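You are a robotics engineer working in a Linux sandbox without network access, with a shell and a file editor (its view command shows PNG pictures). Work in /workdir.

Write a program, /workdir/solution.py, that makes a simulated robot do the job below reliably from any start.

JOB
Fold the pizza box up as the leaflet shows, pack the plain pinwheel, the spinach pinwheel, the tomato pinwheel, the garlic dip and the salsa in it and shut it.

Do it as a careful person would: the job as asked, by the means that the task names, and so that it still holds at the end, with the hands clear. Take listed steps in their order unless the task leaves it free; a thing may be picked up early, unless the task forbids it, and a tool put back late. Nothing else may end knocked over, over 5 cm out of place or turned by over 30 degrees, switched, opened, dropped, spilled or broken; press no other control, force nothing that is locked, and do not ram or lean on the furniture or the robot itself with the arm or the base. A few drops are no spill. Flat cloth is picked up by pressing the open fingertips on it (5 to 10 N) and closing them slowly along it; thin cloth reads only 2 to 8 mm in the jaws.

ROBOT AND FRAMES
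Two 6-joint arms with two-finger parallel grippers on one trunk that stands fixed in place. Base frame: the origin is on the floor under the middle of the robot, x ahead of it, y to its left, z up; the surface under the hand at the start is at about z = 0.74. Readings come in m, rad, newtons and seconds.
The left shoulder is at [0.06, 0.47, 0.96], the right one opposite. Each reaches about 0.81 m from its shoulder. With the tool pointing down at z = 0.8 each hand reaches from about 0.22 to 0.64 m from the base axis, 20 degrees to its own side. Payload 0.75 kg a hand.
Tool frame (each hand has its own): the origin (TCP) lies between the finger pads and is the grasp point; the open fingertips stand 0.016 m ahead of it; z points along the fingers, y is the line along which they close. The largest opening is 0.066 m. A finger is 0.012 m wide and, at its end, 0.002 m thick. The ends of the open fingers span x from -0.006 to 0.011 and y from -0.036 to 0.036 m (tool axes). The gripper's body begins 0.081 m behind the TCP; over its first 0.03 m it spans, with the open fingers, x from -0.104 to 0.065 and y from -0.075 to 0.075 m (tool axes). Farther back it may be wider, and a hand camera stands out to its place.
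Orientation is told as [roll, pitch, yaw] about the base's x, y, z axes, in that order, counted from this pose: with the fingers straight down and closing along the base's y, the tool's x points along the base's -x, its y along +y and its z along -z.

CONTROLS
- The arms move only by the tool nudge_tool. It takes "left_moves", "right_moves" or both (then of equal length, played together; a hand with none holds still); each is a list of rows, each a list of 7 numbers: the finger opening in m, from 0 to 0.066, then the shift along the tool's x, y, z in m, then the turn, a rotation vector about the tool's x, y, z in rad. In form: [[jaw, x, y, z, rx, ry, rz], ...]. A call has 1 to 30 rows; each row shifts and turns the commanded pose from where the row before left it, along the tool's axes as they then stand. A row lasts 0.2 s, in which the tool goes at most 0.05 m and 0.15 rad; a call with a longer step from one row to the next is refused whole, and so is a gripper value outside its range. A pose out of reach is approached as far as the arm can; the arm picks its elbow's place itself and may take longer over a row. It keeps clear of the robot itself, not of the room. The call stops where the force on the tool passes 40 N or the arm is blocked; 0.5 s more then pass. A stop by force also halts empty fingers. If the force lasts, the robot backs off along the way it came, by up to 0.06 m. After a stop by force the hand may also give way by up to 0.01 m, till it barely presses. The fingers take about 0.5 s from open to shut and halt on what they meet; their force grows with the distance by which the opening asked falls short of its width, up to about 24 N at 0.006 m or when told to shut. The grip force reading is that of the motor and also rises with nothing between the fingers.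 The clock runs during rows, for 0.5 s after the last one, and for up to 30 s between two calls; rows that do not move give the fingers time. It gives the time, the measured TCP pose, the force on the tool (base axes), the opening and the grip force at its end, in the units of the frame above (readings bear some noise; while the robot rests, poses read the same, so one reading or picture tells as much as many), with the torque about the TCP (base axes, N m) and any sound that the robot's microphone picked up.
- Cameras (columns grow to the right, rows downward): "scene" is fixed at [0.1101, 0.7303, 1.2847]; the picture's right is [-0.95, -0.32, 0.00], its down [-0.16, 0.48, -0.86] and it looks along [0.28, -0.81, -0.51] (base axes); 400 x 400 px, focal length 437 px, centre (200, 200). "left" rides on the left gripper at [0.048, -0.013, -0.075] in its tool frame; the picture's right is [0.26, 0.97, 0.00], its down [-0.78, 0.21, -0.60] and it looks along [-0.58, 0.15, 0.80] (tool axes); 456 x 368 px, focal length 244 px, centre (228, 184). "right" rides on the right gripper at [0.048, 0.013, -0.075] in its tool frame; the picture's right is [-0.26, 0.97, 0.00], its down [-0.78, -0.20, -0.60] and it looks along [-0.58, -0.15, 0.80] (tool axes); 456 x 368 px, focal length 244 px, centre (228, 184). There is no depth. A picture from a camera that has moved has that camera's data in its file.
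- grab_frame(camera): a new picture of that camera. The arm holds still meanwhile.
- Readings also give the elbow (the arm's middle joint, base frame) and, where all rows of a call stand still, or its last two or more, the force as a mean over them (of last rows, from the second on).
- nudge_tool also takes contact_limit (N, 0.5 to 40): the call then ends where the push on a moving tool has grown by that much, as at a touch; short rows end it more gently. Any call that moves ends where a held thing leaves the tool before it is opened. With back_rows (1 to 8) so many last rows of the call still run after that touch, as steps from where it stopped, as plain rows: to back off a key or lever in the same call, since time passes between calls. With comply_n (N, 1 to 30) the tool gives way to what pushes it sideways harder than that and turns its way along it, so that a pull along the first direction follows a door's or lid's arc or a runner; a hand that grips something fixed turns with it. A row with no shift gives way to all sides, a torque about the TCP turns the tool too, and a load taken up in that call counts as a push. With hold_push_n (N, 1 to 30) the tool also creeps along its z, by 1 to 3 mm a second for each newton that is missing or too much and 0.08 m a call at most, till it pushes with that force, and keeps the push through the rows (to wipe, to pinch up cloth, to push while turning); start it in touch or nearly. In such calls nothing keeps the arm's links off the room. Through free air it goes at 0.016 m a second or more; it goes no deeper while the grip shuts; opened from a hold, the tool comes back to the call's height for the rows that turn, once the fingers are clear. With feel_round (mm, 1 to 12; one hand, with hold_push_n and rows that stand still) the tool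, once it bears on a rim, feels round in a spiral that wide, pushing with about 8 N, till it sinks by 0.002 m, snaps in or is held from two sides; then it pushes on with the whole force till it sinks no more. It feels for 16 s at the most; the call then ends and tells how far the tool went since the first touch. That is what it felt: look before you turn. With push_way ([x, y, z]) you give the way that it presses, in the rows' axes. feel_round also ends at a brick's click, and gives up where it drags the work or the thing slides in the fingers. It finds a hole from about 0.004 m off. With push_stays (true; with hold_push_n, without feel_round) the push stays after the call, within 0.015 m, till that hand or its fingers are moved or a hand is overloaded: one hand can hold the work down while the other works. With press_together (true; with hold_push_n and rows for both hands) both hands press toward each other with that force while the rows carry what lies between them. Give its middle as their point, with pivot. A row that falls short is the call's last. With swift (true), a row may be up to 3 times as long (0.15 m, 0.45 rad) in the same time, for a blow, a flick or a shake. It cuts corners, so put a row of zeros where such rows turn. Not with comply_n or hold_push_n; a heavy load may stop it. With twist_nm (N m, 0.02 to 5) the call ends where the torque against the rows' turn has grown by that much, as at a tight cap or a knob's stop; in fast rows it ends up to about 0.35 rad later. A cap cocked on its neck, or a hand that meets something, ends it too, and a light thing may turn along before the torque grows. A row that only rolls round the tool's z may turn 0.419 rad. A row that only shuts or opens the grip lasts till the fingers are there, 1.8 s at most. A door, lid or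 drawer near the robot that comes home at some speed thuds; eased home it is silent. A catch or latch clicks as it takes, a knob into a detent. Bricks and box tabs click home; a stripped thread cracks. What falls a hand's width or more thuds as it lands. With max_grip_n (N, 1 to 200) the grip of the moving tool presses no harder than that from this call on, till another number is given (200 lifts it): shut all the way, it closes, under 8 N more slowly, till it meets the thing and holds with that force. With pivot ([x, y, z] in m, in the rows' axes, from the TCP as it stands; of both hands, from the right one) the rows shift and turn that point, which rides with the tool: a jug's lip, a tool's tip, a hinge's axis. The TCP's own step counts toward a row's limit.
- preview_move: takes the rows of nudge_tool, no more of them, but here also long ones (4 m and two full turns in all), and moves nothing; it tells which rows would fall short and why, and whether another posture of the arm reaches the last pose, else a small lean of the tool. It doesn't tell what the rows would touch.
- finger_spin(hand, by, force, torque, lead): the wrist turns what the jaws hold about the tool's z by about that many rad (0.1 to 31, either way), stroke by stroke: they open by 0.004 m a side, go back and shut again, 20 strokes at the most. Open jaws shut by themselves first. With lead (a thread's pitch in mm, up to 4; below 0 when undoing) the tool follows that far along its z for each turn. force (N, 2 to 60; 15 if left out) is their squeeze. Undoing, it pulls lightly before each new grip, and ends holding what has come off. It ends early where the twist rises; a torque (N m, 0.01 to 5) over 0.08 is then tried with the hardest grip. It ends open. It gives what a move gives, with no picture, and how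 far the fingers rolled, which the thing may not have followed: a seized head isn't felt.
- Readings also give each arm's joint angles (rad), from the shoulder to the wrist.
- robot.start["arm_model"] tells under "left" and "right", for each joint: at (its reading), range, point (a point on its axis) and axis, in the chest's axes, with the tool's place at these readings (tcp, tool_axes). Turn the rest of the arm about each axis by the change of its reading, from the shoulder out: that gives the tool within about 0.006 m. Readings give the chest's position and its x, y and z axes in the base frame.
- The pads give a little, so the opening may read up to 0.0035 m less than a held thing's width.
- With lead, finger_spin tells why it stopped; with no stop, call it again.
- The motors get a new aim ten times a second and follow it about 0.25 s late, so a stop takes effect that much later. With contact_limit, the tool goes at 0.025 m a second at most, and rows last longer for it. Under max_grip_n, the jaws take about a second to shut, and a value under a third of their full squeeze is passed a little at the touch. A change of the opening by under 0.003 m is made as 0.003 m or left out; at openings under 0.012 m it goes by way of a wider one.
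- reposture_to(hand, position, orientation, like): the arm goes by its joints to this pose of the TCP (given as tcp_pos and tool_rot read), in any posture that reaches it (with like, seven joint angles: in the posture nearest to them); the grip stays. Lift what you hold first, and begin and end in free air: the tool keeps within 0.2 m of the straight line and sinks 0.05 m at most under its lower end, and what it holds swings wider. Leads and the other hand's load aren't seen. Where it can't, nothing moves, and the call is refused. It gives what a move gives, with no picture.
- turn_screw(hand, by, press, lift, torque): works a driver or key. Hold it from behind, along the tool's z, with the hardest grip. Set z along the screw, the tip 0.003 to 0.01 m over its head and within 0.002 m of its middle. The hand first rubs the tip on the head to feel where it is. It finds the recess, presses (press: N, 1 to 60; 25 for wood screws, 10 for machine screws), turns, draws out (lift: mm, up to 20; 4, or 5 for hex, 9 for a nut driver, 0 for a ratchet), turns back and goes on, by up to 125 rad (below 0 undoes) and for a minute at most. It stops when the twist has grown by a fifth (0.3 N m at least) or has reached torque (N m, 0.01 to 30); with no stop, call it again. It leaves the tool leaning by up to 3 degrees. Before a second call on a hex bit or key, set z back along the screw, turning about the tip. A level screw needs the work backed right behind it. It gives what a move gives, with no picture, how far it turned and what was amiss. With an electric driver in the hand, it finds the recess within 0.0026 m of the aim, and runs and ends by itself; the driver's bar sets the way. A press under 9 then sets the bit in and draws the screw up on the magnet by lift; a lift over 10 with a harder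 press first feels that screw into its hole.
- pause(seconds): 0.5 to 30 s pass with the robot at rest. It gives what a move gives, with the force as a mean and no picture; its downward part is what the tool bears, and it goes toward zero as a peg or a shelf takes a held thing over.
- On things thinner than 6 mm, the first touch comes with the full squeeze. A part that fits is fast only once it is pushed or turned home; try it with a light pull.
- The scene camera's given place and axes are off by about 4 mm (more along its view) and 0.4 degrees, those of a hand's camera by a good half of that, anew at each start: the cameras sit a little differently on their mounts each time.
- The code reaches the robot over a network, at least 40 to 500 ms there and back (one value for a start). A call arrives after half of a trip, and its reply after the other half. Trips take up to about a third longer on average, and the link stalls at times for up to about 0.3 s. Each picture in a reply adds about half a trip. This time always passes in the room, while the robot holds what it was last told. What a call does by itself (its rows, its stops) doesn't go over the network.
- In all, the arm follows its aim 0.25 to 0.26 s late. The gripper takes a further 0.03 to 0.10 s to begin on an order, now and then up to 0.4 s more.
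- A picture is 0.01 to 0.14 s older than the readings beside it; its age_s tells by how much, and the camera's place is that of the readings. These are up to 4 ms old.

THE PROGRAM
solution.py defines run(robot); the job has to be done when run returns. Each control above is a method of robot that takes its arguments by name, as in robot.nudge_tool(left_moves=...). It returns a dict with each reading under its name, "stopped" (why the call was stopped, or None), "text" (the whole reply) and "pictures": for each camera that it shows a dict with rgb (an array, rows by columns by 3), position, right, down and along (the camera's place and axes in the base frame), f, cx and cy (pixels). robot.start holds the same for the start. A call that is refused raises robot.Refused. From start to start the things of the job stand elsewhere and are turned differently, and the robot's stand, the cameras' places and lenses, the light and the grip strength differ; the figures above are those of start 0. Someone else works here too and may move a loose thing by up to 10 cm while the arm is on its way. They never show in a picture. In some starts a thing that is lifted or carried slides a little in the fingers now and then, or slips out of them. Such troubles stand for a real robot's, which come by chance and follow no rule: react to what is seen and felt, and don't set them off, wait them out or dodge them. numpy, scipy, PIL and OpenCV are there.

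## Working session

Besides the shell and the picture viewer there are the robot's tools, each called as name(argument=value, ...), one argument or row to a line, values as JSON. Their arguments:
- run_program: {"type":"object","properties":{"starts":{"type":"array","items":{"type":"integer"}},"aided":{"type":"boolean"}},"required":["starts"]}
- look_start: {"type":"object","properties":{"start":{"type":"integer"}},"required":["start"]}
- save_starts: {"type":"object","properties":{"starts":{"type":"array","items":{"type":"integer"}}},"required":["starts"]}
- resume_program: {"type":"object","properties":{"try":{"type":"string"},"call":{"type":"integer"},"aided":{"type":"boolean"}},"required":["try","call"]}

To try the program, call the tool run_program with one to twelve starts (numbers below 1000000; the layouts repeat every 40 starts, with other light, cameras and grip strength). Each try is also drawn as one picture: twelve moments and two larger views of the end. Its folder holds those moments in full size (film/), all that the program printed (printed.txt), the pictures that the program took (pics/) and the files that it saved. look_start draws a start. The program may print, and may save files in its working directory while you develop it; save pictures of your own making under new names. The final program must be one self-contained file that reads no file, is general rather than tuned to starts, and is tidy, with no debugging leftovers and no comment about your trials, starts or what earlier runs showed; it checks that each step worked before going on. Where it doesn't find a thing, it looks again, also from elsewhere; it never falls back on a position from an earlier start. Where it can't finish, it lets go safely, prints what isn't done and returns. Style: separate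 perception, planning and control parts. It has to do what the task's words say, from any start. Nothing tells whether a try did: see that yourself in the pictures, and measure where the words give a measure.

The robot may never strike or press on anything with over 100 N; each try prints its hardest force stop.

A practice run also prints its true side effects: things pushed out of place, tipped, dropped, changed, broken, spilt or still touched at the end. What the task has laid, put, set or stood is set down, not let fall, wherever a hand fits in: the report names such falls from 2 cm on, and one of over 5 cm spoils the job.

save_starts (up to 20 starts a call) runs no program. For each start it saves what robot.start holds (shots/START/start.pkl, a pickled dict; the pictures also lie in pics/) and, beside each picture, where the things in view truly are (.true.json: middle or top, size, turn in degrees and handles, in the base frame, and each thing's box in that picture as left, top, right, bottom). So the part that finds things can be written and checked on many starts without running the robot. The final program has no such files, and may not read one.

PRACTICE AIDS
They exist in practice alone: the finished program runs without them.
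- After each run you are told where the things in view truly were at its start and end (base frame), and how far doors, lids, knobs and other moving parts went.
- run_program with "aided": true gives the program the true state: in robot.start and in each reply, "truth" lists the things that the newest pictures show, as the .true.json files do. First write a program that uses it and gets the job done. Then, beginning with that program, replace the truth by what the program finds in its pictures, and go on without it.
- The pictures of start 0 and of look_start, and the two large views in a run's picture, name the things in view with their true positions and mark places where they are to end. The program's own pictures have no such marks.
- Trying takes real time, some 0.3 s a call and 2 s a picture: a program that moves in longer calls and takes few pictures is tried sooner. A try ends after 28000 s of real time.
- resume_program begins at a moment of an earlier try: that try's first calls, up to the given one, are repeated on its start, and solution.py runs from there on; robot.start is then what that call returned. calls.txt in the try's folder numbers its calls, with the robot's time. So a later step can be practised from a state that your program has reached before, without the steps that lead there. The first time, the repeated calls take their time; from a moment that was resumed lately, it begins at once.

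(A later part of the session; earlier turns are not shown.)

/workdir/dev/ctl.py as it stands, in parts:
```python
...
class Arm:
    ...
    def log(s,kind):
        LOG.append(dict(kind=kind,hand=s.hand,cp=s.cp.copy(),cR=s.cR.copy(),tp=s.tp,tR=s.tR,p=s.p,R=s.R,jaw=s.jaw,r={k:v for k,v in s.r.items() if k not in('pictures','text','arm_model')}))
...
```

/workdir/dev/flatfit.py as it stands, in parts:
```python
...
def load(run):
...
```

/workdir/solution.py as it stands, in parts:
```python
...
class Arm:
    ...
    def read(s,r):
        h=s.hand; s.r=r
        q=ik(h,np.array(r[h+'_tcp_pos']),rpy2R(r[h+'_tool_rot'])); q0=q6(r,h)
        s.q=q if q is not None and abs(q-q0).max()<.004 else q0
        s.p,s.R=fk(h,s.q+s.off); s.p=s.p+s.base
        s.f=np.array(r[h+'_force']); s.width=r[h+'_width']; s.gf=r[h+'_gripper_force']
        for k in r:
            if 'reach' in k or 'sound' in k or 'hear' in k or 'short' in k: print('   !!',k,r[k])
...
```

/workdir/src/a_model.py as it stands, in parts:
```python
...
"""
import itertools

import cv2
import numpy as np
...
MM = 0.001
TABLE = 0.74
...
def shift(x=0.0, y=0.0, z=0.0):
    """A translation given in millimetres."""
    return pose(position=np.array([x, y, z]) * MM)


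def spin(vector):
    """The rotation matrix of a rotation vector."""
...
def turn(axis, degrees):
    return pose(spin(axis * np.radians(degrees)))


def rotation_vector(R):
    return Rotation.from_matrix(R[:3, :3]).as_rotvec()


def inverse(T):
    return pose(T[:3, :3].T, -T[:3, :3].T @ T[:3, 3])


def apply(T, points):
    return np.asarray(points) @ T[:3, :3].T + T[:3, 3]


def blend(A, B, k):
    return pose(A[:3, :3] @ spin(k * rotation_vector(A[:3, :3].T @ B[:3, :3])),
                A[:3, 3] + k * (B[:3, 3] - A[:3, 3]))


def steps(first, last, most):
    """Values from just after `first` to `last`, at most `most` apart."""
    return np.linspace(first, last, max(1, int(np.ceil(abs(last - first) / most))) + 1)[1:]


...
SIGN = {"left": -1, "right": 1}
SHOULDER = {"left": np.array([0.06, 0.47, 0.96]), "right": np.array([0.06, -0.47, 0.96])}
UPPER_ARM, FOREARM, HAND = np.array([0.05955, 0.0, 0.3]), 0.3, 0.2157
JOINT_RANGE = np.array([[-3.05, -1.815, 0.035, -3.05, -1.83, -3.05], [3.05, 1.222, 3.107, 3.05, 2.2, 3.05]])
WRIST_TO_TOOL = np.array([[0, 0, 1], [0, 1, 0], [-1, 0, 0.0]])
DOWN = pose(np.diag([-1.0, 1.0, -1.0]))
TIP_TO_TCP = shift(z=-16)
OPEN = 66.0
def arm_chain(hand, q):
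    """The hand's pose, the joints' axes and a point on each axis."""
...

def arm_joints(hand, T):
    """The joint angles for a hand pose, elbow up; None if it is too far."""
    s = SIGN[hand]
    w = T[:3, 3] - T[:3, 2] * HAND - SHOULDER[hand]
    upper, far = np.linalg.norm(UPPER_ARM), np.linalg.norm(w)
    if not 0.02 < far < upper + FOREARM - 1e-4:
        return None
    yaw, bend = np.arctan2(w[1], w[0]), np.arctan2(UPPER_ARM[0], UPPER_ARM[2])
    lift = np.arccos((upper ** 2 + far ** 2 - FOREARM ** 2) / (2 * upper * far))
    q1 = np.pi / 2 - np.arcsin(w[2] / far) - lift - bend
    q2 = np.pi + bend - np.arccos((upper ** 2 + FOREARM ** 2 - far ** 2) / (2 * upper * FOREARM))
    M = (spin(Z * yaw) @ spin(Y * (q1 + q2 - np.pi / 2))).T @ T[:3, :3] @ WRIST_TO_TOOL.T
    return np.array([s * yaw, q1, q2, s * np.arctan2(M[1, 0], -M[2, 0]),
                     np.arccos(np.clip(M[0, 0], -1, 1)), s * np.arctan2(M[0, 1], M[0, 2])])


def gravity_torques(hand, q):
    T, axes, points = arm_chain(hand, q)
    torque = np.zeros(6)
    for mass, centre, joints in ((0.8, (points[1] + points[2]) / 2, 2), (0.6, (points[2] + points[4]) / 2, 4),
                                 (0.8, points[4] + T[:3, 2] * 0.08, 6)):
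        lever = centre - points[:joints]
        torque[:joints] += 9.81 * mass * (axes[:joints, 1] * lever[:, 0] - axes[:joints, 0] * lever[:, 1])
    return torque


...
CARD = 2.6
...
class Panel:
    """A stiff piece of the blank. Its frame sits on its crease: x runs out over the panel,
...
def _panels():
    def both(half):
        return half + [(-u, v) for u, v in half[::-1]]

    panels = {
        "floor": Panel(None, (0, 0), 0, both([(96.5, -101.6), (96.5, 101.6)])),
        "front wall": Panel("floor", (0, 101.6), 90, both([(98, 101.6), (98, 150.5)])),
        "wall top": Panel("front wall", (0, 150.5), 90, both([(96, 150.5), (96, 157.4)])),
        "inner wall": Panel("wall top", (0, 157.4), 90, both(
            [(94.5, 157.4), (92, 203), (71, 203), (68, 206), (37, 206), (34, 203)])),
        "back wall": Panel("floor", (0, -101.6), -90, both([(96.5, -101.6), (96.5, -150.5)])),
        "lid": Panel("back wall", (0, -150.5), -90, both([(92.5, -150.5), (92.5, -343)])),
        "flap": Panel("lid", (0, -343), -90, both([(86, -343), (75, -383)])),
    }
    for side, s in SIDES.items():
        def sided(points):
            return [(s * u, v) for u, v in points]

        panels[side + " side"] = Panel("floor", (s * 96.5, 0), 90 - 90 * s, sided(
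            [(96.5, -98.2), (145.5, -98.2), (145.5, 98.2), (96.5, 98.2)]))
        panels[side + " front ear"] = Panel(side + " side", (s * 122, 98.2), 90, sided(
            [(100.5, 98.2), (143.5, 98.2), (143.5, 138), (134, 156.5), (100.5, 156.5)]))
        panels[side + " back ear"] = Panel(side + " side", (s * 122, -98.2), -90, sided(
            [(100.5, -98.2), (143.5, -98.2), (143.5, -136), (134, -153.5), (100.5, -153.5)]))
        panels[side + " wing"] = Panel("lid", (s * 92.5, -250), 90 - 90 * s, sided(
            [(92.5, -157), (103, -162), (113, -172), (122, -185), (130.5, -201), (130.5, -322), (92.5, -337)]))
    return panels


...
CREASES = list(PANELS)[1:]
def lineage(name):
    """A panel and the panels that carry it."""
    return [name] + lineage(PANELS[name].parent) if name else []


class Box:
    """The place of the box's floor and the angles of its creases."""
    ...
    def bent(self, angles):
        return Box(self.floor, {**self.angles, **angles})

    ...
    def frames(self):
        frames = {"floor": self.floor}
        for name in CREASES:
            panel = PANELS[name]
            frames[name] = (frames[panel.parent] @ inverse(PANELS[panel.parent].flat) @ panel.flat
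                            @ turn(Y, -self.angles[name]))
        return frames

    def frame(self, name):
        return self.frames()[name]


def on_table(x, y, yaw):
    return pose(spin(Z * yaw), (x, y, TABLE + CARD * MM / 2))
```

View /workdir/start0/pics/000_scene.png

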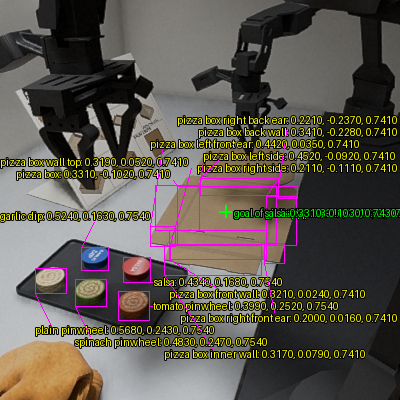

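```bash
cd /workdir; ls runs; ls runs/027_start9; ls shots/0 shots/0/pics; python3 -c "
import json,glob
for t in json.load(open(glob.glob('shots/0/pics/*right.true.json')[0])): print(t)
"; cat dev/flatfit.py | head -80; cat tmp/leaf.py; cat tmp/fing.py
```

```text
002_start1
003_start0
004_start0
005_start0
005_start3
005_start9
006_start3
006_start9
007_start9
008_start9
009_start9
010_start9
011_start9
012_start9
013_start9
014_start9
015_start9
016_start9
017_start9
018_start9
019_start9
020_start9
021_start9
022_start9
023_start9
024_start9
025_start9
026_start9
027_start9
calls.txt
film
film.png
log.pkl
pics
printed.txt
solution.py
shots/0:
pics
start.pkl

shots/0/pics:
000_left.json
000_left.png
000_left.true.json
000_right.json
000_right.png
000_right.true.json
000_scene.json
000_scene.png
000_scene.true.json
time_s
things
import sys; sys.path.insert(0,'dev')
from kin import *
import pickle,cv2
from PIL import Image
from scipy.ndimage import map_coordinates, gaussian_filter
def expm(v): return Rot.from_rotvec(v).as_matrix()
HALF=np.array([(0,203),(34,203),(37,206),(68,206),(71,203),(92,203),(94.5,151),(None,None),(100.5,156.5),(134,156.5),(143.5,138),(143.5,98.5),(145.5,98.5),(145.5,-100.5),(143.5,-100.5),(143.5,-136.5),(134,-154.5),(100.5,-154.5),(None,None),(103,-162),(113,-172),(122,-185),(130.5,-201),(130.5,-322),(92.5,-337),(None,None),(86,-344),(75,-383),(0,-383)],float)/1000
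CREASE=np.array([[(96.5,-95),(96.5,90)],[(-96.5,-95),(-96.5,90)],[(-90,-101.5),(90,-101.5)],[(-90,-150.5),(90,-150.5)],[(-85,-343),(85,-343)],[(92.5,-160),(92.5,-335)],[(-92.5,-160),(-92.5,-335)],[(-30,101.5),(30,101.5)]])/1000
def samples(HALF=HALF):
    P=[];N=[];K=[]
    for sg in(1,-1):
        for a,b in zip(HALF[:-1],HALF[1:]):
            L=np.linalg.norm(b-a)
            if not L>0.008: continue
            t=(b-a)/L; n=np.array([-t[1],t[0]])
            for s in np.arange(0.003,L-0.002,0.004):
                P.append((a+t*s)*[sg,1]);N.append(n*[sg,1]);K.append(0)
    for a,b in CREASE:
        L=np.linalg.norm(b-a);t=(b-a)/L
        for s in np.arange(0,L,0.006): P.append(a+t*s);N.append([-t[1],t[0]]);K.append(1)
    P=np.array(P);N=np.array(N)
    return np.c_[P,np.zeros(len(P))],np.c_[N,np.zeros(len(N))],np.array(K)
def proj(P,o,Rc,c):
    D=(P-o)@Rc; return D[:,:2]/D[:,2:]*c['f']+[c['cx']-.5,c['cy']-.5],D[:,2]
def fit(c,c0,B,fmask,HALF=HALF,init=None):
    rgb=gaussian_filter(c['rgb'].astype(float),(.7,.7,0)); ch=(rgb[...,0]-rgb[...,2])/(rgb.sum(2)+30); lum=np.log(gaussian_filter(rgb.sum(2),.8)+10)
    o=np.array(c['position']);Rc=np.array([c['right'],c['down'],c['along']]).T; u,_,v=np.linalg.svd(Rc);Rc=u@v
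    o0,R0_=o.copy(),Rc.copy()
    if init is not None: o,Rc=init
    P,N,K=samples(HALF); P=c0+P@B.T;N=N@B.T
    for W in ((30,30,20,14,8,6,4,4,4,3,3) if init is None else (5,4,3,3)):
        x,z=proj(P,o,Rc,c); x2,_=proj(P+N*1e-3,o,Rc,c); t=proj(P+np.cross(N,[0,0,1])*1e-3,o,Rc,c)[0]-x
        n=np.c_[-t[:,1],t[:,0]];n/=np.linalg.norm(n,axis=1)[:,None];n*=np.sign((n*(x2-x)).sum(1))[:,None]
        s=np.arange(-W-1,W+1.01,.5); X=x[:,None]+n[:,None]*s[None,:,None]
        g=lambda im,o=1,cv=0:map_coordinates(im,[X[...,1],X[...,0]],order=o,cval=cv)
        bad=g(fmask,1,1)>0.01
        a=g(ch); sc=np.zeros_like(a); sc[:,2:-2]=(a[:,:-4]-a[:,4:])/0.03
        l=g(lum); s2=np.zeros_like(a); s2[:,4:-4]=(l[:,:-8]+l[:,8:]-2*l[:,4:-4])/0.03
        sc=np.where(K[:,None]==0,sc,s2 if W<=8 else 0); sc[bad]=0
        i=np.clip(sc.argmax(1),1,len(s)-2); r=np.arange(len(P)); y0,y1,y2=sc[r,i-1],sc[r,i],sc[r,i+1]
        d=s[i]+.25*(y0-y2)/np.minimum(y0-2*y1+y2,-1e-6)
        ok=(y1>1)&(z>0.03)&(y0>0)&(y2>0)&(abs(d)<W)
        J=np.zeros((len(P),6))
        for k in range(6):
            e=np.zeros(6);e[k]=1e-4
            J[:,k]=((proj(P,o+e[:3],expm(e[3:])@Rc,c)[0]-x)*n).sum(1)/1e-4
        pr=np.r_[o-o0,Rot.from_matrix(Rc@R0_.T).as_rotvec()]; Pw=np.diag(1/np.array([.015]*3+[.08]*3)**2)*(1 if W<=8 else W**2/10)
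        e=np.zeros(6)
        for it in range(6):
            res=d-J@e; w=ok/(1+(res/(W/5))**2)*np.where(K==1,.4,1)
            H=J.T@(J*w[:,None])+Pw; e=np.linalg.solve(H,J.T@(w*d)-Pw@pr)
        o=o+e[:3];Rc=expm(e[3:])@Rc
    global MEAS; MEAS=(P[ok],(x+n*d[:,None])[ok],n[ok],np.nonzero(ok)[0])
    return o,Rc,H,int((ok&(abs(res)<1)).sum()),np.median(abs(res[ok])) if ok.any() else 9
def load(run):
    L=pickle.load(open(run+'/log.pkl','rb')); S=[l for l in L if l['kind']=='shot']
    b=[t for s in S for t in s['truth'] if t['name']=='pizza box'][0]
    c0=np.array(b['centre']);c0[2]=0.7425
    piv={t['name']:t for s in S for t in s['truth'] if 'pivot' in t}
    f=np.array(piv['pizza box inner wall']['handles'][0])-piv['pizza box lid flap']['handles'][0]
    B=rz(np.arctan2(f[1],f[0])-np.pi/2)
    m=np.max([s['pic']['rgb'].max(2) for s in S],0)<75
    fmask=cv2.dilate(m.astype('u1'),np.ones((9,9),'u1')).astype(float)
    return L,S,c0,B,fmask
if __name__=='__main__':
    res=0.0004
    V,U=np.meshgrid(np.arange(-0.40,0.22,res),np.arange(-0.16,0.16,res))
    acc=np.zeros(U.shape+(3,));wt=np.zeros(U.shape)
    for st in (0,3,9):
        L,S,c0,B,fmask=load(f'runs/005_start{st}')
        P=(c0+np.stack([U,V,0*U],-1)@B.T).reshape(-1,3)
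        out=[]
        for s in S:
            c=s['pic'];o,Rc,H,n,med=fit(c,c0,B,fmask); s['meas']=MEAS; out.append((s,o,Rc,H,n,med))
            Rr=np.array([c['right'],c['down'],c['along']]).T
            if 0: print(n,round(med,2),np.round((o-c['position'])*1e3,1),np.round(np.degrees(Rot.from_matrix(Rc@Rr.T).as_rotvec()),1),s['q'])
            if n>80 and med<0.5:
                x,z=proj(P,o,Rc,c); x[z<.02]=-9; x=x.reshape(U.shape+(2,)).astype('f4')
                im=cv2.remap(c['rgb'],x,None,cv2.INTER_CUBIC); D=P-o
                w=cv2.remap(1-fmask,x,None,cv2.INTER_LINEAR)*((abs(D[:,2])/np.linalg.norm(D,axis=1))**6/z**2).reshape(U.shape)
import sys,pickle,json,cv2; sys.path.insert(0,'dev')
from kin import *
from scipy.optimize import least_squares,minimize
from scipy.ndimage import gaussian_filter
from PIL import Image
def cam(c): return np.array(c['position']),np.array([c['right'],c['down'],c['along']]).T
def proj(P,c):
    o,R=cam(c);D=(P-o)@R; return D[...,:2]/D[...,2:]*c['f']+[c['cx']-.5,c['cy']-.5]
def board(x,a,b,W,H,t):
    return np.array([x[0],x[1],.742])+np.stack([b*H*np.sin(t),a*W,b*H*np.cos(t)],-1)@rz(x[2]).T
S=[pickle.load(open(f'shots/{i}/start.pkl','rb')) for i in range(20)]
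c=S[15]['pictures']['scene']
px=np.array([(131,218),(384,186),(468,394),(247,492)])/2-.5
a=np.array([.5,-.5,-.5,.5]);b=np.array([1,1,0,0])
r=least_squares(lambda x:(proj(board(x,a,b,*x[3:]),c)-px).ravel(),[.6,-.2,0,.4,.3,.5]); print(r.x,np.degrees(r.x[5]),r.fun)
W,H,t=r.x[3:]
b,a=np.meshgrid(np.linspace(1,0,100),np.linspace(.5,-.5,136),indexing='ij')
def rect(x,c,im,s=1): return cv2.remap(im,proj(board(x,a[::s,::s],b[::s,::s],W,H,t),c).astype('f4'),None,cv2.INTER_LINEAR)
T=rect(r.x,c,c['rgb']); Image.fromarray(T).resize((816,600),Image.LANCZOS).save('tmp/m2.png')
def ch(rgb,s): rgb=gaussian_filter(rgb.astype('f4'),(s,s,0)); return (rgb[...,0]-rgb[...,2])/(rgb.sum(2)+30)
out=[];im=np.full((1500,2000,3),255,'u1')
for i,s in enumerate(S):
    c2=s['pictures']['scene']; val=(c2['rgb'].max(2)>60).astype('f4')
    def f(x,C,Tc):
        A=rect(x,c2,C,2);w=rect(x,c2,val,2)>.99
        if w.mean()<.25: return 0
        return -np.corrcoef(A[w],Tc[w])[0,1]*w.mean()**.3
    C=ch(c2['rgb'],2);Tc=rect(r.x,c,ch(c['rgb'],2),2)
    G=[(x,y,z) for x in np.arange(.5,.9,.02) for y in np.arange(-.5,.1,.02) for z in np.radians(range(-30,31,10))]
    sc=[f(g,C,Tc) for g in G]
    best=min((minimize(f,G[k],args=(C,Tc),method='Nelder-Mead',options=dict(initial_simplex=G[k]+np.r_[np.zeros((1,3)),np.diag([.01,.01,.1])])) for k in np.argsort(sc)[:6]),key=lambda r:r.fun)
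    TT={}
    for cc in ['scene','right','left']:
        for th in json.load(open(f'shots/{i}/pics/000_{cc}.true.json'))['things']: TT[th['name']]=th
    TT.setdefault('black serving tray',dict(centre=[.9,.3,0],yaw=0,size=[.01,.01]))
    bx=TT['pizza box'];x=best.x; out.append((x,TT))
    print(i,'%.2f'%best.fun,np.round(x[:2],3),round(np.degrees(x[2])),'box',bx['centre'][:2],bx['yaw']%360-180,'tray',TT['black serving tray']['centre'][:2],TT['black serving tray']['yaw'])
    o=np.array([i%5*400,i//5*375]); M=lambda P:(o+np.c_[(.45-P[:,1])*320,(1.0-P[:,0])*375]).astype('i4')
    HALF=np.array([(92,206),(95,156),(143,156),(143,-154),(93,-155),(130,-201),(130,-322),(92,-337),(75,-383)])/1e3
    P=np.r_[HALF,HALF[::-1]*[-1,1]]@rz(np.radians(bx['yaw']+180))[:2,:2].T+bx['centre'][:2]
    cv2.fillPoly(im,[M(P)],(200,160,110))
    tr=TT['black serving tray'];P=np.array([(1,1),(1,-1),(-1,-1),(-1,1)])*tr['size'][:2]/2@rz(np.radians(tr['yaw']))[:2,:2].T+tr['centre'][:2]
    cv2.fillPoly(im,[M(P)],(30,30,30)); cv2.fillPoly(im,[M(board(x,np.array([.5,-.5,-.5,.5]),np.array([1,1,0,0]),W,H,t))],(150,150,255))
    cv2.polylines(im,[M(np.array([(.16,.45),(.16,-.78)]))],0,(0,0,0)); cv2.circle(im,tuple(int(v) for v in M(np.array([(.06,-.47)]))[0]),5,(255,0,0),-1)
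    for n in ['plain pinwheel','spinach pinwheel','tomato pinwheel','garlic dip','salsa']:
        if n in TT: cv2.circle(im,tuple(int(v) for v in M(np.array([TT[n]['centre']]))[0]),8,(255,200,0),-1)
    cv2.putText(im,str(i),tuple(int(v) for v in o+[5,25]),0,.8,(0,0,255),2)
pickle.dump(out,open('tmp/leaf.pkl','wb')); Image.fromarray(im).save('tmp/m.png')
exec(open('src/a_model.py').read())
import pickle
from scipy.optimize import least_squares
np.set_printoptions(precision=2,suppress=True,linewidth=170)
def mount(h):
    s=SIGN[h]; r=np.array([-.2560*s,.9667,0]); a=np.array([-.5773,-.1529*s,.8022]); r/=np.linalg.norm(r); a-=r*(a@r); a/=np.linalg.norm(a)
    return pose(np.c_[r,np.cross(a,r),a],np.array([47.7,12.8*s,-74.8-16])*MM)
pics=[]
for i in range(20):
    s=pickle.load(open(f'shots/{i}/start.pkl','rb'))
    for h in SIGN:
        if i==9 and h=='right': continue
        pics.append((len(pics),h,s['pictures'][h],s[h+'_width']*1e3))
n=len(pics)+1
for l in [l for l in pickle.load(open('runs/007_start9/log.pkl','rb')) if l['kind']=='shot'][:3]: pics.append((n-1,'right',l['pic'],l['width']*1e3)); print(l['width'])
def edges(m,w):
    a1,a2,s1,t,bx,by,y0,py,y1=m; E=[]
    for s in(1,-1):
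        y=w/2+y0
        E+=[[(a1-2,s*(y+y1),0),(a2+2,s*y,0)],[(a2+s1*.03,s*(y+py*.03),-3),(a2+s1*.45,s*(y+py*.45),-45)],[(a1+bx*.03,s*(y+t+by*.03),-3),(a1+bx*.28,s*(y+t+by*.28),-28)]]
    E=np.array(E)*MM; k=np.linspace(0,1,8)[None,:,None]
    return (E[:,:1]*(1-k)+E[:,1:]*k).reshape(-1,3),np.repeat(E[:,1]-E[:,0],8,0)
def pr(P,h,d,c):
    D=apply(inverse(mount(h)@pose(spin(d[3:]*.01),d[:3]*MM)),P); return D[:,:2]/D[:,2:]*c['f']+[c['cx']-.5,c['cy']-.5]
x=np.r_[6,-6,0,1.5,20,35,0,0,0,np.zeros(6*n)]
for W in (14,10,6,3,2,2):
    M=[]
    for k,h,c,w in pics:
        P,t=edges(x[:9],w); d=x[9+6*k:15+6*k]; u=pr(P,h,d,c); t=pr(P+t*.01,h,d,c)-u; nn=np.c_[-t[:,1],t[:,0]];nn/=np.linalg.norm(nn,axis=1)[:,None]
        cen=pr(np.repeat([[0,w/2+4,-15],[0,-w/2-4,-15]],24,0)*MM,h,d,c); nn*=np.sign(((u-cen)*nn).sum(1))[:,None]
        g=gaussian_filter(c['rgb'].astype(float).mean(2),.7); s=np.arange(-W-1,W+1.01,.25); Q=u[:,None]+nn[:,None]*s[:,None]
        a=map_coordinates(g,[Q[...,1],Q[...,0]],order=1); sc=(a[:,8:]-a[:,:-8]); j=sc.argmax(1); ok=(sc.max(1)>20)&(j>0)&(j<sc.shape[1]-1)
        M.append((u+nn*s[4:-4][j][:,None],nn,ok))
    def res(x):
        return np.concatenate([((pr(edges(x[:9],w)[0],h,x[9+6*k:15+6*k],c)-m)*nn).sum(1)*ok for (k,h,c,w),(m,nn,ok) in zip(pics,M)]+[x[9:]/np.tile([2,2,2,.15,.15,.15],n)*.5])
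    S=np.zeros((48*len(pics)+6*n,len(x)),bool); S[:,:9]=1; S[-6*n:,9:]=np.eye(6*n)
    for i,p in enumerate(pics): S[48*i:48*i+48,9+6*p[0]:15+6*p[0]]=1
    r=least_squares(res,x,jac_sparsity=S,loss='soft_l1',f_scale=W/3,max_nfev=60,x_scale='jac'); x=r.x
    e=r.fun[:-6*n].reshape(-1,6,8); print(W,x[:9],np.median(abs(e[e!=0])),[round(float(np.mean(e[:,j][e[:,j]!=0])),2) for j in range(6)],(e!=0).mean((0,2)))
D=x[9:].reshape(-1,6); print(D.mean(0),D.std(0)); print(D[:6],D[-1])
print(mount('right'))

from PIL import Image
ims=[]
for k,h,c,w in [pics[i] for i in (0,1,-3,-2,-1,7)]:
    im=cv2.resize((255*(c['rgb'][60:330,80:400]/255.)**.5).astype('u1'),None,fx=2,fy=2,interpolation=cv2.INTER_CUBIC)
    for p in pr(edges(x[:9],w)[0],h,x[9+6*k:15+6*k],c): cv2.circle(im,tuple(int(v) for v in (p+.5-[80,60])*2),1,(255,0,0),-1)
    ims.append(im)
Image.fromarray(np.vstack([np.hstack(ims[:3]),np.hstack(ims[3:])])).save('tmp/m.png')
```

```bash
cd /workdir; head -12 runs/027_start9/calls.txt | cut -c1-150; head -5 runs/024_start9/calls.txt | cut -c1-150; cat runs/027_start9/printed.txt | cut -c1-200| head; cat dev/e9.py | head -60; python3 - <<'E'
import pickle
L=pickle.load(open('runs/027_start9/log.pkl','rb'))
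r=[l for l in L if l['kind']=='path'][3]['r']
print([k for k in r])
for t in r['truth'][:4]: print(t)
print([t['name'] for t in r['truth']])
for i,(x,TT) in enumerate(pickle.load(open('tmp/leaf.pkl','rb'))):
    b=TT['pizza box'];t=TT['black serving tray']; print(i,b['centre'][:2],b['yaw']%360-180,'tray',t['centre'][:2],t['yaw'],'leaf',x.round(2))
E
```

```text
1 2.8 s reposture_to
2 4.3 s reposture_to
3 4.3 s grab_frame
4 5.1 s nudge_tool
5 6.9 s reposture_to
6 7.0 s grab_frame
7 9.0 s nudge_tool
8 10.3 s nudge_tool
9 11.0 s nudge_tool
10 11.8 s nudge_tool
11 12.6 s nudge_tool
12 13.4 s nudge_tool
1 2.8 s reposture_to
2 4.5 s reposture_to
3 4.6 s grab_frame
4 5.4 s nudge_tool
5 6.8 s reposture_to
trial 26 9 -2.6
0.1: 3.4/6/56 5.7/6/56 6.8/5/55 7.1/5/55
1.4: 5.0/7/50 7.6/10/49 9.5/10/49 9.8/7/48 10.5/7/48 11.0/6/48
-0.0: -0.0/5/41 -0.0/1/27
end w65.5 g0.1 (164.7 -14.0 71.2) (99.3 -16.1 71.2) f -1 1 -4 box 382 -230 742 -18d 
trial 26 6 -2.6
0.0: 0.0/5/57 4.2/5/57 6.5/5/57 7.0/4/57
0.3: 3.8/5/58 7.5/5/58 9.3/4/57 10.3/4/57 10.6/4/57 0.0/0/39
end w65.5 g0.0 (150.4 -18.4 69.7) (84.9 -19.9 69.8) f -1 1 -5 box 384 -228 742 -19d 
trial 26 9 -2.6
def run(robot):
    A=Arm(robot,'right',9); X=Box(robot.start['truth']); A.base=A.base+X.B@[.0018,0,0]; A.read(robot.start)
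    rep=lambda t,p=False: report(A,X,t,p)
    def pose(u,v,z,lean,w,flip=1):
        R=X.B@ry(-np.radians(lean))@rz(flip*np.pi/2)@R0
        return X.W(u,v,z)-R@[0,-flip*w/2,0.016],R
    def pin(phi,lean):
        a=np.radians(phi); u,z=30,38
        return X.W(96.5+u*np.cos(a)-z*np.sin(a),-100.5,1.3+u*np.sin(a)+z*np.cos(a)),X.B@ry(-np.radians(lean))@R0
    try:
        A.move(A.p+[0,-.02,.06]); A.move(jaw=.05)
        p,R=pin(0,-15); A.jump(p-R[:,2]*.06,R); A.shot(); X.up(A.r['truth'])
        A.move(*pin(0,-15)); A.move(jaw=0,max_grip_n=200); rep('pinch',1)
        for ph in (5,10,15,20,30,40,50,60):
            A.move(*pin(ph,-15+ph*.9),turn=.05); rep('rot')
        A.move(jaw=.02); rep('open',1)
        A.move(A.tp+[0,0,.07]); A.move(A.tp,pose(0,0,0,0,0)[1],jaw=.066); X.up(A.r['truth'])
        def arc(phi,lean,r=42,w=0.066):
            a=np.radians(phi); return (*pose(96.5+r*np.cos(a)+1.3*np.sin(a),-20,1.3+r*np.sin(a)-1.3*np.cos(a),lean,w),w)
        A.path([arc(40,-20,100),arc(12,-20,60),arc(20,-20,44)]+[arc(a,-20+a/4.5) for a in range(30,81,10)]); rep('push',1)
        A.move(*arc(40,0)); rep('back')
        A.move(*arc(70,0)); A.move(*arc(75,0)); rep('75')
        for g in (1,2,3,4,5,6,8):
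            A.move(jaw=0.03,max_grip_n=g); rep('g%d'%g)
            if A.width<.032: break
        A.move(jaw=.066); A.move(*arc(40,0)); rep('open',1)
    finally: save()
['stopped', 't', 'left_tcp_pos', 'left_tool_rot', 'left_force', 'left_moment', 'left_width', 'left_gripper_force', 'left_joint angles', 'left_elbow', 'right_tcp_pos', 'right_tool_rot', 'right_force', 'right_moment', 'right_width', 'right_gripper_force', 'right_joint angles', 'right_elbow', "right joints allow a turn about the tool's z of", 'chest position', 'chest axes', 'truth']
{'name': 'pizza box', 'centre': [0.393, -0.234, 0.741], 'size': [0.193, 0.203, 0.003], 'yaw': 164.0, 'tilt': 0, 'foot_top_z': [0.74, 0.743]}
{'name': 'plain pinwheel', 'centre': [0.582, 0.172, 0.754], 'size': [0.05, 0.05, 0.02], 'yaw': -85.0, 'tilt': 0, 'foot_top_z': [0.744, 0.764]}
{'name': 'pizza box inside', 'top': [0.393, -0.235, 0.743], 'size': [0.166, 0.166], 'yaw': 164.0}
{'name': 'spinach pinwheel', 'centre': [0.497, 0.165, 0.754], 'size': [0.05, 0.05, 0.02], 'yaw': -15.0, 'tilt': 0, 'foot_top_z': [0.744, 0.764]}
['pizza box', 'plain pinwheel', 'pizza box inside', 'spinach pinwheel', 'tomato pinwheel', 'garlic dip', 'salsa', 'pizza box left side', 'pizza box left back ear', 'pizza box left front ear', 'pizza box back wall', 'pizza box front wall', 'pizza box wall top', 'pizza box inner wall', 'pizza box left lid wing', 'pizza box right side']
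0 [0.331, -0.102] 5.0 tray [0.9, 0.3] 0 leaf [ 0.6  -0.21 -0.17]
1 [0.378, -0.132] -1.0 tray [0.417, 0.216] 96.0 leaf [ 0.59 -0.1  -0.09]
2 [0.357, -0.082] 7.0 tray [0.496, 0.225] -113.0 leaf [ 0.62 -0.23  0.2 ]
3 [0.381, -0.163] 11.0 tray [0.445, 0.144] 96.0 leaf [ 0.57 -0.26  0.19]
4 [0.362, -0.012] 1.0 tray [0.9, 0.3] 0 leaf [ 0.68 -0.07  0.04]
5 [0.441, -0.214] 17.0 tray [0.9, 0.3] 0 leaf [ 0.69 -0.24 -0.07]
6 [0.291, -0.165] -20.0 tray [0.39, 0.156] -84.0 leaf [ 0.58 -0.17 -0.02]
7 [0.391, -0.166] 9.0 tray [0.9, 0.3] 0 leaf [ 0.7  -0.24 -0.11]
8 [0.406, -0.125] -3.0 tray [0.402, 0.186] -91.0 leaf [ 0.7  -0.08 -0.  ]
9 [0.393, -0.234] -16.0 tray [0.501, 0.124] 95.0 leaf [ 0.73 -0.17 -0.09]
10 [0.335, -0.123] 11.0 tray [0.54, 0.2] 100.0 leaf [ 0.58 -0.22 -0.17]
11 [0.368, -0.121] 1.0 tray [0.362, 0.176] -88.0 leaf [ 0.59 -0.12  0.14]
12 [0.426, -0.175] -7.0 tray [0.9, 0.3] 0 leaf [ 0.71 -0.11 -0.2 ]
13 [0.446, -0.238] 30.0 tray [0.398, 0.09] -98.0 leaf [ 0.68 -0.14  0.23]
14 [0.361, -0.16] 2.0 tray [0.449, 0.179] 110.0 leaf [ 0.57 -0.18 -0.13]
15 [0.397, -0.186] 5.0 tray [0.543, 0.175] 103.0 leaf [ 0.65 -0.23 -0.09]
16 [0.352, -0.083] 1.0 tray [0.414, 0.24] 94.0 leaf [ 0.56 -0.18 -0.03]
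17 [0.364, -0.06] -23.0 tray [0.9, 0.3] 0 leaf [ 0.61 -0.07  0.33]
18 [0.433, -0.258] -1.0 tray [0.404, 0.089] -98.0 leaf [ 0.65 -0.17 -0.06]
19 [0.352, -0.148] -11.0 tray [0.388, 0.157] -97.0 leaf [ 0.65 -0.25  0.2 ]
```

```bash
cd /workdir; python3 - <<'E'
s=open('src/a_model.py').read()
old=s[s.index('def arm_joints'):s.index('def gravity_torques')]
new='''def arm_joints(hand, T, like=None):
    """The joint angles for a hand pose, elbow up; None if it is too far.
    With `like`, the wrist takes the posture nearest to those angles."""
    s = SIGN[hand]
    w = T[:3, 3] - T[:3, 2] * HAND - SHOULDER[hand]
    upper, far = np.linalg.norm(UPPER_ARM), np.linalg.norm(w)
    if not 0.02 < far < upper + FOREARM - 1e-4:
        return None
    yaw, bend = np.arctan2(w[1], w[0]), np.arctan2(UPPER_ARM[0], UPPER_ARM[2])
    lift = np.arccos((upper ** 2 + far ** 2 - FOREARM ** 2) / (2 * upper * far))
    q1 = np.pi / 2 - np.arcsin(w[2] / far) - lift - bend
    q2 = np.pi + bend - np.arccos((upper ** 2 + FOREARM ** 2 - far ** 2) / (2 * upper * FOREARM))
    M = (spin(Z * yaw) @ spin(Y * (q1 + q2 - np.pi / 2))).T @ T[:3, :3] @ WRIST_TO_TOOL.T
    q = np.array([s * yaw, q1, q2, s * np.arctan2(M[1, 0], -M[2, 0]),
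                  np.arccos(np.clip(M[0, 0], -1, 1)), s * np.arctan2(M[0, 1], M[0, 2])])
    if like is None:
        return q
    both = [like + (p - like + np.pi) % (2 * np.pi) - np.pi for p in (q, other_wrist(q))]
    return min(both, key=lambda p: np.abs(p - like).sum())


def other_wrist(q):
    """The same hand pose with the forearm rolled half a turn."""
    return (q * [1, 1, 1, 1, -1, 1] + [0, 0, 0, np.pi, 0, np.pi] + np.pi) % (2 * np.pi) - np.pi


def joint_margin(q):
    return min((q - JOINT_RANGE[0]).min(), (JOINT_RANGE[1] - q).min())


'''
s=s.replace(old,new)
s=s.replace('''"back wall": Panel("floor", (0, -101.6), -90, both([(96.5, -101.6), (96.5, -150.5)])),
        "lid": Panel("back wall", (0, -150.5), -90, both([(92.5, -150.5), (92.5, -343)])),
        "flap": Panel("lid", (0, -343), -90, both([(86, -343), (75, -383)])),''','''"back wall": Panel("floor", (0, -101.6), -90, both([(96.5, -101.6), (96.5, -150.8)])),
        "lid": Panel("back wall", (0, -150.8), -90, both([(92.2, -150.8), (92.2, -343.5)])),
        "flap": Panel("lid", (0, -343.5), -90, both([(86, -343.5), (75, -383.5)])),''')
s=s.replace('''(s * 92.5, -250), 90 - 90 * s, sided(
            [(92.5, -157), (103, -162), (113, -172), (122, -185), (130.5, -201), (130.5, -322), (92.5, -337)]))''','''(s * 92.2, -250), 90 - 90 * s, sided(
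            [(92.2, -157), (103, -162), (113, -172), (122, -185), (130.5, -201), (130.5, -322), (92.2, -337)]))''')
s=s.replace('''    def frame(self, name):
        return self.frames()[name]
''','''    def frame(self, name):
        return self.frames()[name]

    def crease(self, name):
        """The frame that a panel would have if it lay flat with the one that carries it."""
        return self.bent({name: 0}).frame(name)
''')
s=s.replace("import itertools\n","import itertools\nfrom collections import namedtuple\n")
open('src/a_model.py','w').write(s)
E
cat > src/d_arm.py <<'E'


# ======================================================================================
# CONTROL
# ======================================================================================

STIFFNESS = np.array([43, 265, 227, 10.4, 37, 10.4])     # of the joints' servos, N m per rad
ROW_SHIFT, ROW_TURN, ROWS = 0.049, 0.148, 30


def servo_lag(hand, q):
    """How far the joints come to rest off their command: by their load, and either way by friction."""
    load = gravity_torques(hand, q)
    sag = np.array([-0.6, 0, 0, 1, 1.3, -1.3]) + load * [0, 3.2, 3, 16, 12, 0]
    friction = np.array([6, 3, 8.5, 3, 3, 6]) + np.abs(load) * [0, 1.6, 0, 0, 0, 0]
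    return sag * 1e-3, friction * 1e-3


class Arm:
    """Moves one hand along true poses, making up for the servos' lag and the readings' errors."""

    def __init__(self, robot, hand, scene):
        self.robot, self.hand, self.scene = robot, hand, scene
        self._read(robot.start)
        self._start_afresh()
        self.jaw = min(OPEN, self.width)

    def _read(self, reply):
        self.reply = reply
        rough = np.delete(reply[self.hand + "_joint angles"], 2)
        tcp = pose(Rotation.from_euler("xyz", reply[self.hand + "_tool_rot"]).as_matrix(),
                   reply[self.hand + "_tcp_pos"]) @ DOWN
        fine = arm_joints(self.hand, tcp @ inverse(TIP_TO_TCP), rough)
        self.q = fine if fine is not None and np.abs(fine - rough).max() < 0.004 else rough
        self.width = reply[self.hand + "_width"] / MM
        self.squeeze = reply[self.hand + "_gripper_force"]

    def _start_afresh(self):
        self.aim_q, self.heading, self.push = self.q, np.zeros(6), np.zeros(3)
        self.command = arm_chain(self.hand, self.q)[0] @ TIP_TO_TCP

    @property
    def pose(self):
        return self.scene.hand_pose(self.hand, self.q)

    @property
    def aim(self):
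        return self.scene.hand_pose(self.hand, self.aim_q)

    def _rows_to(self, q, jaw, push):
        self.heading = np.clip(self.heading + (q - self.aim_q) / 0.001, -1, 1)
        self.aim_q, self.jaw, self.push = q, jaw, push
        T, axes, points = arm_chain(self.hand, q)
        sag, friction = servo_lag(self.hand, q)
        lead = np.cross(axes, T[:3, 3] - points) @ push / STIFFNESS + friction * self.heading - sag
        target = arm_chain(self.hand, q + lead)[0] @ TIP_TO_TCP
        whole = inverse(self.command) @ target
        count = np.ceil(max(np.linalg.norm(whole[:3, 3]) / ROW_SHIFT,
                            np.linalg.norm(rotation_vector(whole)) / ROW_TURN, 1e-9))
        rows = []
        for left in range(int(count), 0, -1):
            step = blend(np.eye(4), inverse(self.command) @ target, 1 / left)
            rows.append([float(v) for v in (np.clip(jaw, 0, OPEN) * MM, *step[:3, 3], *rotation_vector(step))])
            self.command = self.command @ step
        self.command = target
        return rows

    def _play(self, rows, **options):
        """True if all rows ran."""
        for first in range(0, len(rows), ROWS):
            self._read(self.robot.nudge_tool(**{self.hand + "_moves": rows[first:first + ROWS]}, **options))
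            if self.reply["stopped"] or any("out of reach" in key for key in self.reply):
                self._start_afresh()
                return False
        return True

    def follow(self, way, pace=1.0, **options):
        """Goes straight from each step's pose to the next; `pace` 1 is 0.1 m or 25 degrees a second."""
        rows = []
        for step in way:
            start, jaw, push = self.aim, self.jaw, self.push
            whole = inverse(start) @ step.pose
            length = max(np.linalg.norm(whole[:3, 3]) / 0.02, np.linalg.norm(rotation_vector(whole)) / 0.087)
            for k in steps(0, 1, pace / max(length, 1e-6)):
                q = self.scene.joints_for(self.hand, blend(start, step.pose, k), self.aim_q)
                if q is None:
                    self.aim_q = self.q
                    raise Trouble(f"the {self.hand} hand cannot reach")
                rows += self._rows_to(q, jaw if step.jaw is None else jaw + k * (step.jaw - jaw),
                                      push + k * (np.asarray(step.push) - push))
        return self._play(rows, **options)

    def move(self, target=None, jaw=None, push=(0, 0, 0), **options):
        return self.follow([Step(self.aim if target is None else target, jaw, push)], **options)

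    def swing(self, postures, jaw=None):
        """Goes through free air by the joints, from each posture to the next."""
        rows, jaw = [], self.jaw if jaw is None else jaw
        for posture in postures:
            start = self.aim_q
            travel = np.abs(posture - start) @ [0.5, 0.5, 0.4, 0.2, 0.2, 0]
            for k in steps(0, 1, min(0.045 / max(travel, 1e-6), 0.11 / max(np.abs(posture - start).max(), 1e-6))):
                rows += self._rows_to(start + k * (posture - start), jaw, np.zeros(3))
        return self._play(rows)

    def grip(self, force=200, jaw=0.0):
        return self.move(jaw=jaw, push=self.push, max_grip_n=force)

    def wait(self, seconds):
        self._read(self.robot.pause(seconds=seconds))

    def look(self):
        self.scene.observe(self.hand, self.q, self.width,
                           self.robot.grab_frame(camera=self.hand)["pictures"][self.hand])
E
cat > src/c_plan.py <<'E'


# ======================================================================================
# PLANNING
# ======================================================================================

Step = namedtuple("Step", "pose jaw push", defaults=(None, (0, 0, 0)))


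class Trouble(Exception):
    """A step that cannot be done or did not work."""


def at_crease(crease, out, along, up, rise, flip, skew=0.0, offset=0.0):
    """A hand pose in a crease's frame. The hand's back points `rise` degrees up from the flat
    panel, leans by `skew` along the crease, and its jaws close across the crease. The point
    (out, along, up) lies `offset` from the hand's middle toward the inner finger."""
    grasp = pose(np.array([[0, 0, -1], [-flip, 0, 0], [0, flip, 0.0]]))
    return crease @ shift(out, along, up) @ turn(Y, -rise) @ shift(z=-offset) @ turn(Z, skew) @ grasp


def on_panel(crease, angle, out, along, flip, skew=0.0, ahead=0.0):
    """The hand with its fingertips on either face of a panel that is folded by `angle`."""
    return at_crease(crease @ turn(Y, -angle), out, along, 0, ahead, flip, skew)
E
cat > dev/harness.py <<'E'


# ---- dev harness
import pickle,base64
np.set_printoptions(precision=1,suppress=True,linewidth=170)
LOG=[]
CAL={9:(np.radians([0.15,-0.93,0.07,0.94,-1.25,2.34]),np.array([-6.99,-4.9,-7.2])*1e-3,np.radians(-.3)),
     3:(np.radians([1.56,-0.14,0.24,-3.14,-2.87,-2.28]),np.array([-5.97,-2.81,-0.78])*1e-3,np.radians(-.47))}
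def tname(n): return 'pizza box '+n.replace('far ','left ').replace('near ','right ').replace('wing','lid wing').replace('flap','lid flap')
SHORT={n:''.join(w[0] for w in n.split()).upper() for n in CREASES}; SHORT.update({'far wing':'FWi','near wing':'NWi','flap':'FL'})
class Spy:
    def __init__(s,robot,n=0):
        s.robot,s.start,s.Refused,s.n=robot,robot.start,robot.Refused,n; s.truth={}; s.seen=[]; s.note(robot.start)
    def note(s,r):
        if r.get('truth') is not None:
            s.seen=[t['name'] for t in r['truth']]
            for t in r['truth']: s.truth[t['name']]=t
        s.t=r.get('t',getattr(s,'t',0))
        for k in r:
            if 'reach' in k or 'sound' in k or 'hear' in k or 'short' in k: print('   !!',s.n,k[:40],str(r[k])[:80])
        if r.get('stopped'): print('   STOP',s.n,r['stopped'][:120])
    def __getattr__(s,k):
        def f(**kw):
            r=getattr(s.robot,k)(**kw); s.n+=1; s.note(r); return r
        return f
def true_box(spy,old):
    ang={n:spy.truth[tname(n)]['now'] if tname(n) in spy.seen else old.angles[n] for n in CREASES}
    B=Box(np.eye(4),ang); P=[];Q=[]
    if 'pizza box' in spy.seen: P.append([0,0,0]);Q.append(spy.truth['pizza box']['centre'])
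    F=B.frames()
    for n in CREASES:
        if tname(n) in spy.seen and all(tname(m) in spy.seen for m in lineage(n)[1:-1]) and 'ear' not in n and 'wing' not in n:
            P.append(F[n][:3,3]);Q.append(spy.truth[tname(n)]['pivot'])
    if not P: return Box(old.floor,ang)
    P,Q=np.array(P,float),np.array(Q); T=old.floor.copy(); b=spy.truth['pizza box']
    flat='pizza box' in spy.seen and b['tilt']==0 and b['centre'][2]<.7425
    if 'pizza box' in spy.seen:
        y=np.radians(b['yaw']+180)
        if flat or abs(np.angle(np.exp(1j*(y-np.arctan2(T[1,0],T[0,0])))))>.05: T[:3,:3]=spin(Z*y)
    R=Rotation.align_vectors(np.r_[Q-Q.mean(0),T[:3,:3].T*.02],np.r_[P-P.mean(0),np.eye(3)*.02])[0].as_matrix()
    if flat: R=spin(Z*np.arctan2(R[1,0],R[0,0]))
    T=pose(R,Q.mean(0)-R@P.mean(0))
    if flat: T[2,3]=TABLE+CARD*MM/2
    return Box(T,ang)
def describe(B):
    e=Rotation.from_matrix(B.floor[:3,:3]).as_euler('xyz',degrees=True); p=B.floor[:3,3]*1e3
    return '[%.0f %.0f %.1fd'%(p[0],p[1],e[2])+(' z%.0f r%.0f p%.0f'%(p[2]-741.3,e[0],e[1]) if abs(e[:2]).max()>.5 or p[2]>743 else '')+'] '+' '.join('%s=%.0f'%(SHORT[n],a) for n,a in B.angles.items() if abs(a)>=1)
class TruthScene:
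    def __init__(s,spy,start):
        s.off={h:np.zeros(6) for h in SIGN}; s.base={h:np.array([-7,-4,-4])*MM for h in SIGN}
        o,b,z=CAL[start]; c=np.array([.35,-.2,0]); P0=np.array([.06,-.47,0])
        s.off['right']=o+[z,0,0,0,0,0]; s.base['right']=spin(Z*z)@(P0+b-c)+c-P0
        s.box=Box(on_table(.35,-.15,0),{n:0 for n in CREASES}); s.box=true_box(spy,s.box)
    def hand_pose(s,h,q): return pose(position=s.base[h])@arm_chain(h,q+s.off[h])[0]
    def joints_for(s,h,T,like=None):
        q=arm_joints(h,pose(position=-s.base[h])@T,None if like is None else like+s.off[h])
        return None if q is None else q-s.off[h]
    def observe(s,h,q,w,pic):
        s.box=true_box(SPY,s.box)
        LOG.append(dict(kind='shot',tag=describe(s.box),cam=h,q=q,width=w,pic=pic,floor=s.box.floor,angles=s.box.angles,truth={n:SPY.truth[n] for n in SPY.seen},n=SPY.n))
def tips(A,B):
    T=inverse(B.floor)@A.pose
    return ' '.join('(%.0f %.0f %.1f)'%tuple(apply(T,[0,sg*A.width/2*MM,0])*1e3+[0,0,1.3]) for sg in((-1,1) if A.width>4 else (0,)))
def rep(tag,A):
    B=true_box(SPY,A.scene.box)
    print(SPY.n,tag,'w%.1f g%.0f'%(A.width,A.squeeze),tips(A,B),'f %.0f %.0f %.0f'%tuple(A.reply[A.hand+'_force']),describe(B)); return B
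def snap(cam='scene',tag=''):
    LOG.append(dict(kind='shot',tag=tag,cam=cam,pic=SPY.grab_frame(camera=cam)['pictures'][cam]))
def checkpoint(name,scene,arms):
    arms[0].wait(.5)
    st=dict(n=SPY.n,scene=scene.__dict__,truth=SPY.truth,arms=[{k:v for k,v in a.__dict__.items() if k not in('robot','scene','reply')} for a in arms])
    pickle.dump(plain(st),open(f'cp_{name}.pkl','wb')); print('checkpoint',name,SPY.n)
def plain(o):
    if isinstance(o,Box): return ('Box',o.floor,o.angles)
    if isinstance(o,dict): return {k:plain(v) for k,v in o.items()}
    return o
def unplain(o):
    if isinstance(o,tuple) and o[:1]==('Box',): return Box(*o[1:])
    if isinstance(o,dict): return {k:unplain(v) for k,v in o.items()}
    return o
def begin(robot,make):
    global SPY
    st=unplain(pickle.loads(base64.b64decode(RESUME))) if RESUME else None
    SPY=Spy(robot,st['n'] if st else 0)
    if st: SPY.truth={**st['truth'],**SPY.truth}
    scene=make(SPY); arms=[Arm(SPY,h,scene) for h in('right','left')]
    if st:
        scene.__dict__.update(st['scene'])
        for a,d in zip(arms,st['arms']): a.__dict__.update(d)
    return scene,*arms
def savelog(): pickle.dump(LOG,open('log.pkl','wb'))
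def goto(A,T,jaw=None,clear=.86):
    """dev transit: up, over, down"""
    def high(T): return pose(T[:3,:3],np.r_[T[:2,3],max(T[2,3],clear)])
    q=A.scene.joints_for(A.hand,T); assert q is not None,'unreachable'
    if abs(q[3])>2: q=other_wrist(q+A.scene.off[A.hand])-A.scene.off[A.hand]
    way=[A.scene.joints_for(A.hand,high(A.aim),A.aim_q),A.scene.joints_for(A.hand,high(T),q),q]
    if joint_margin(q)<.03: print('LIMIT',np.degrees(q))
    return A.swing([w for w in way if w is not None],jaw)
E
cat > dev/mk.py <<'E'
import sys,glob,base64,pickle,py_compile
# mk.py exp.py [run checkpoint]
src=''.join(open(f).read() for f in sorted(glob.glob('/workdir/src/*.py')))
res=''
if len(sys.argv)>2:
    d=glob.glob(f'/workdir/runs/{int(sys.argv[2].split("_")[0]):03d}_start{sys.argv[2].split("_")[1] if "_" in sys.argv[2] else "*"}')[0]
    b=open(f'{d}/cp_{sys.argv[3]}.pkl','rb').read(); res=base64.b64encode(b).decode(); print('resume',d.split('/')[-1],pickle.loads(b)['n'])
open('/workdir/solution.py','w').write(src+open('/workdir/dev/harness.py').read()+f'RESUME="{res}"\n'+''.join(open('/workdir/dev/'+f+'.py').read() for f in sys.argv[1].split('+')))
py_compile.compile('/workdir/solution.py',doraise=True)
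E
cat dev/e8.py | head -40; grep -n "ear" dev/e7.py | head
```

```text
def ang(A,name):
    return ([t['now'] for t in A.r['truth'] if t['name']=='pizza box '+name]+[np.nan])[0]
def run(robot):
    A=Arm(robot,'right',9); Lf=Arm(robot,'left'); X=Box(robot.start['truth'])
    Lf.jump([0.25,0.7,1.05],R0)
    rep=lambda t,p=False: report(A,X,t,p)
    def lift(name,pt,out,P,g,steps,flip=1,l0=-1.5):
        print('trial',P,g,l0); F=np.array([0,0,-P]); w0=.066
        def pose(z,lean,w):
            R=X.B@rz(np.radians(out))@ry(-np.radians(lean))@rz(flip*np.pi/2)@R0
            return X.W(pt[0],pt[1],z)-R@[0,flip*w/2,0.016],R
        A.move(jaw=w0); A.jump(*pose(60,l0,w0)); A.shot(); X.up(A.r['truth'])
        A.path([(*pose(15,l0,w0),w0),(*pose(8,l0,w0),w0),(*pose(2.7,l0,w0),w0),(*pose(2.7,l0,w0),w0,F/2),(*pose(2.7,l0,w0),w0,F)],step=.02)
        A.move(*pose(2.7,l0,w0-.005),jaw=0,F=F,max_grip_n=g); rep('close')
        w=A.width; o=''
        for a in steps:
            A.move(*pose(2.7,a,w),F=F,turn=.05); o+=' %.1f/%.0f/%.1f'%(ang(A,name),A.gf,A.width*1e3)
            if A.width<w-.02: break
        print(o); rep('end')
        A.move(*pose(8,a,A.width),jaw=A.width+.003)
        A.move(*pose(70,20,.066),jaw=.066)
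        return ang(A,name)
    try:
        A.jump(X.W(0,-200,200),R0); A.shot()
        for P,g in [(24,4),(24,6),(24,9),(26,12),(28,15)]:
            if lift('lid flap',(40,-322),-90,P,g,(1,2.5,4,5.5,7,9,12,15,20,30))>3: break
    finally: save()
```

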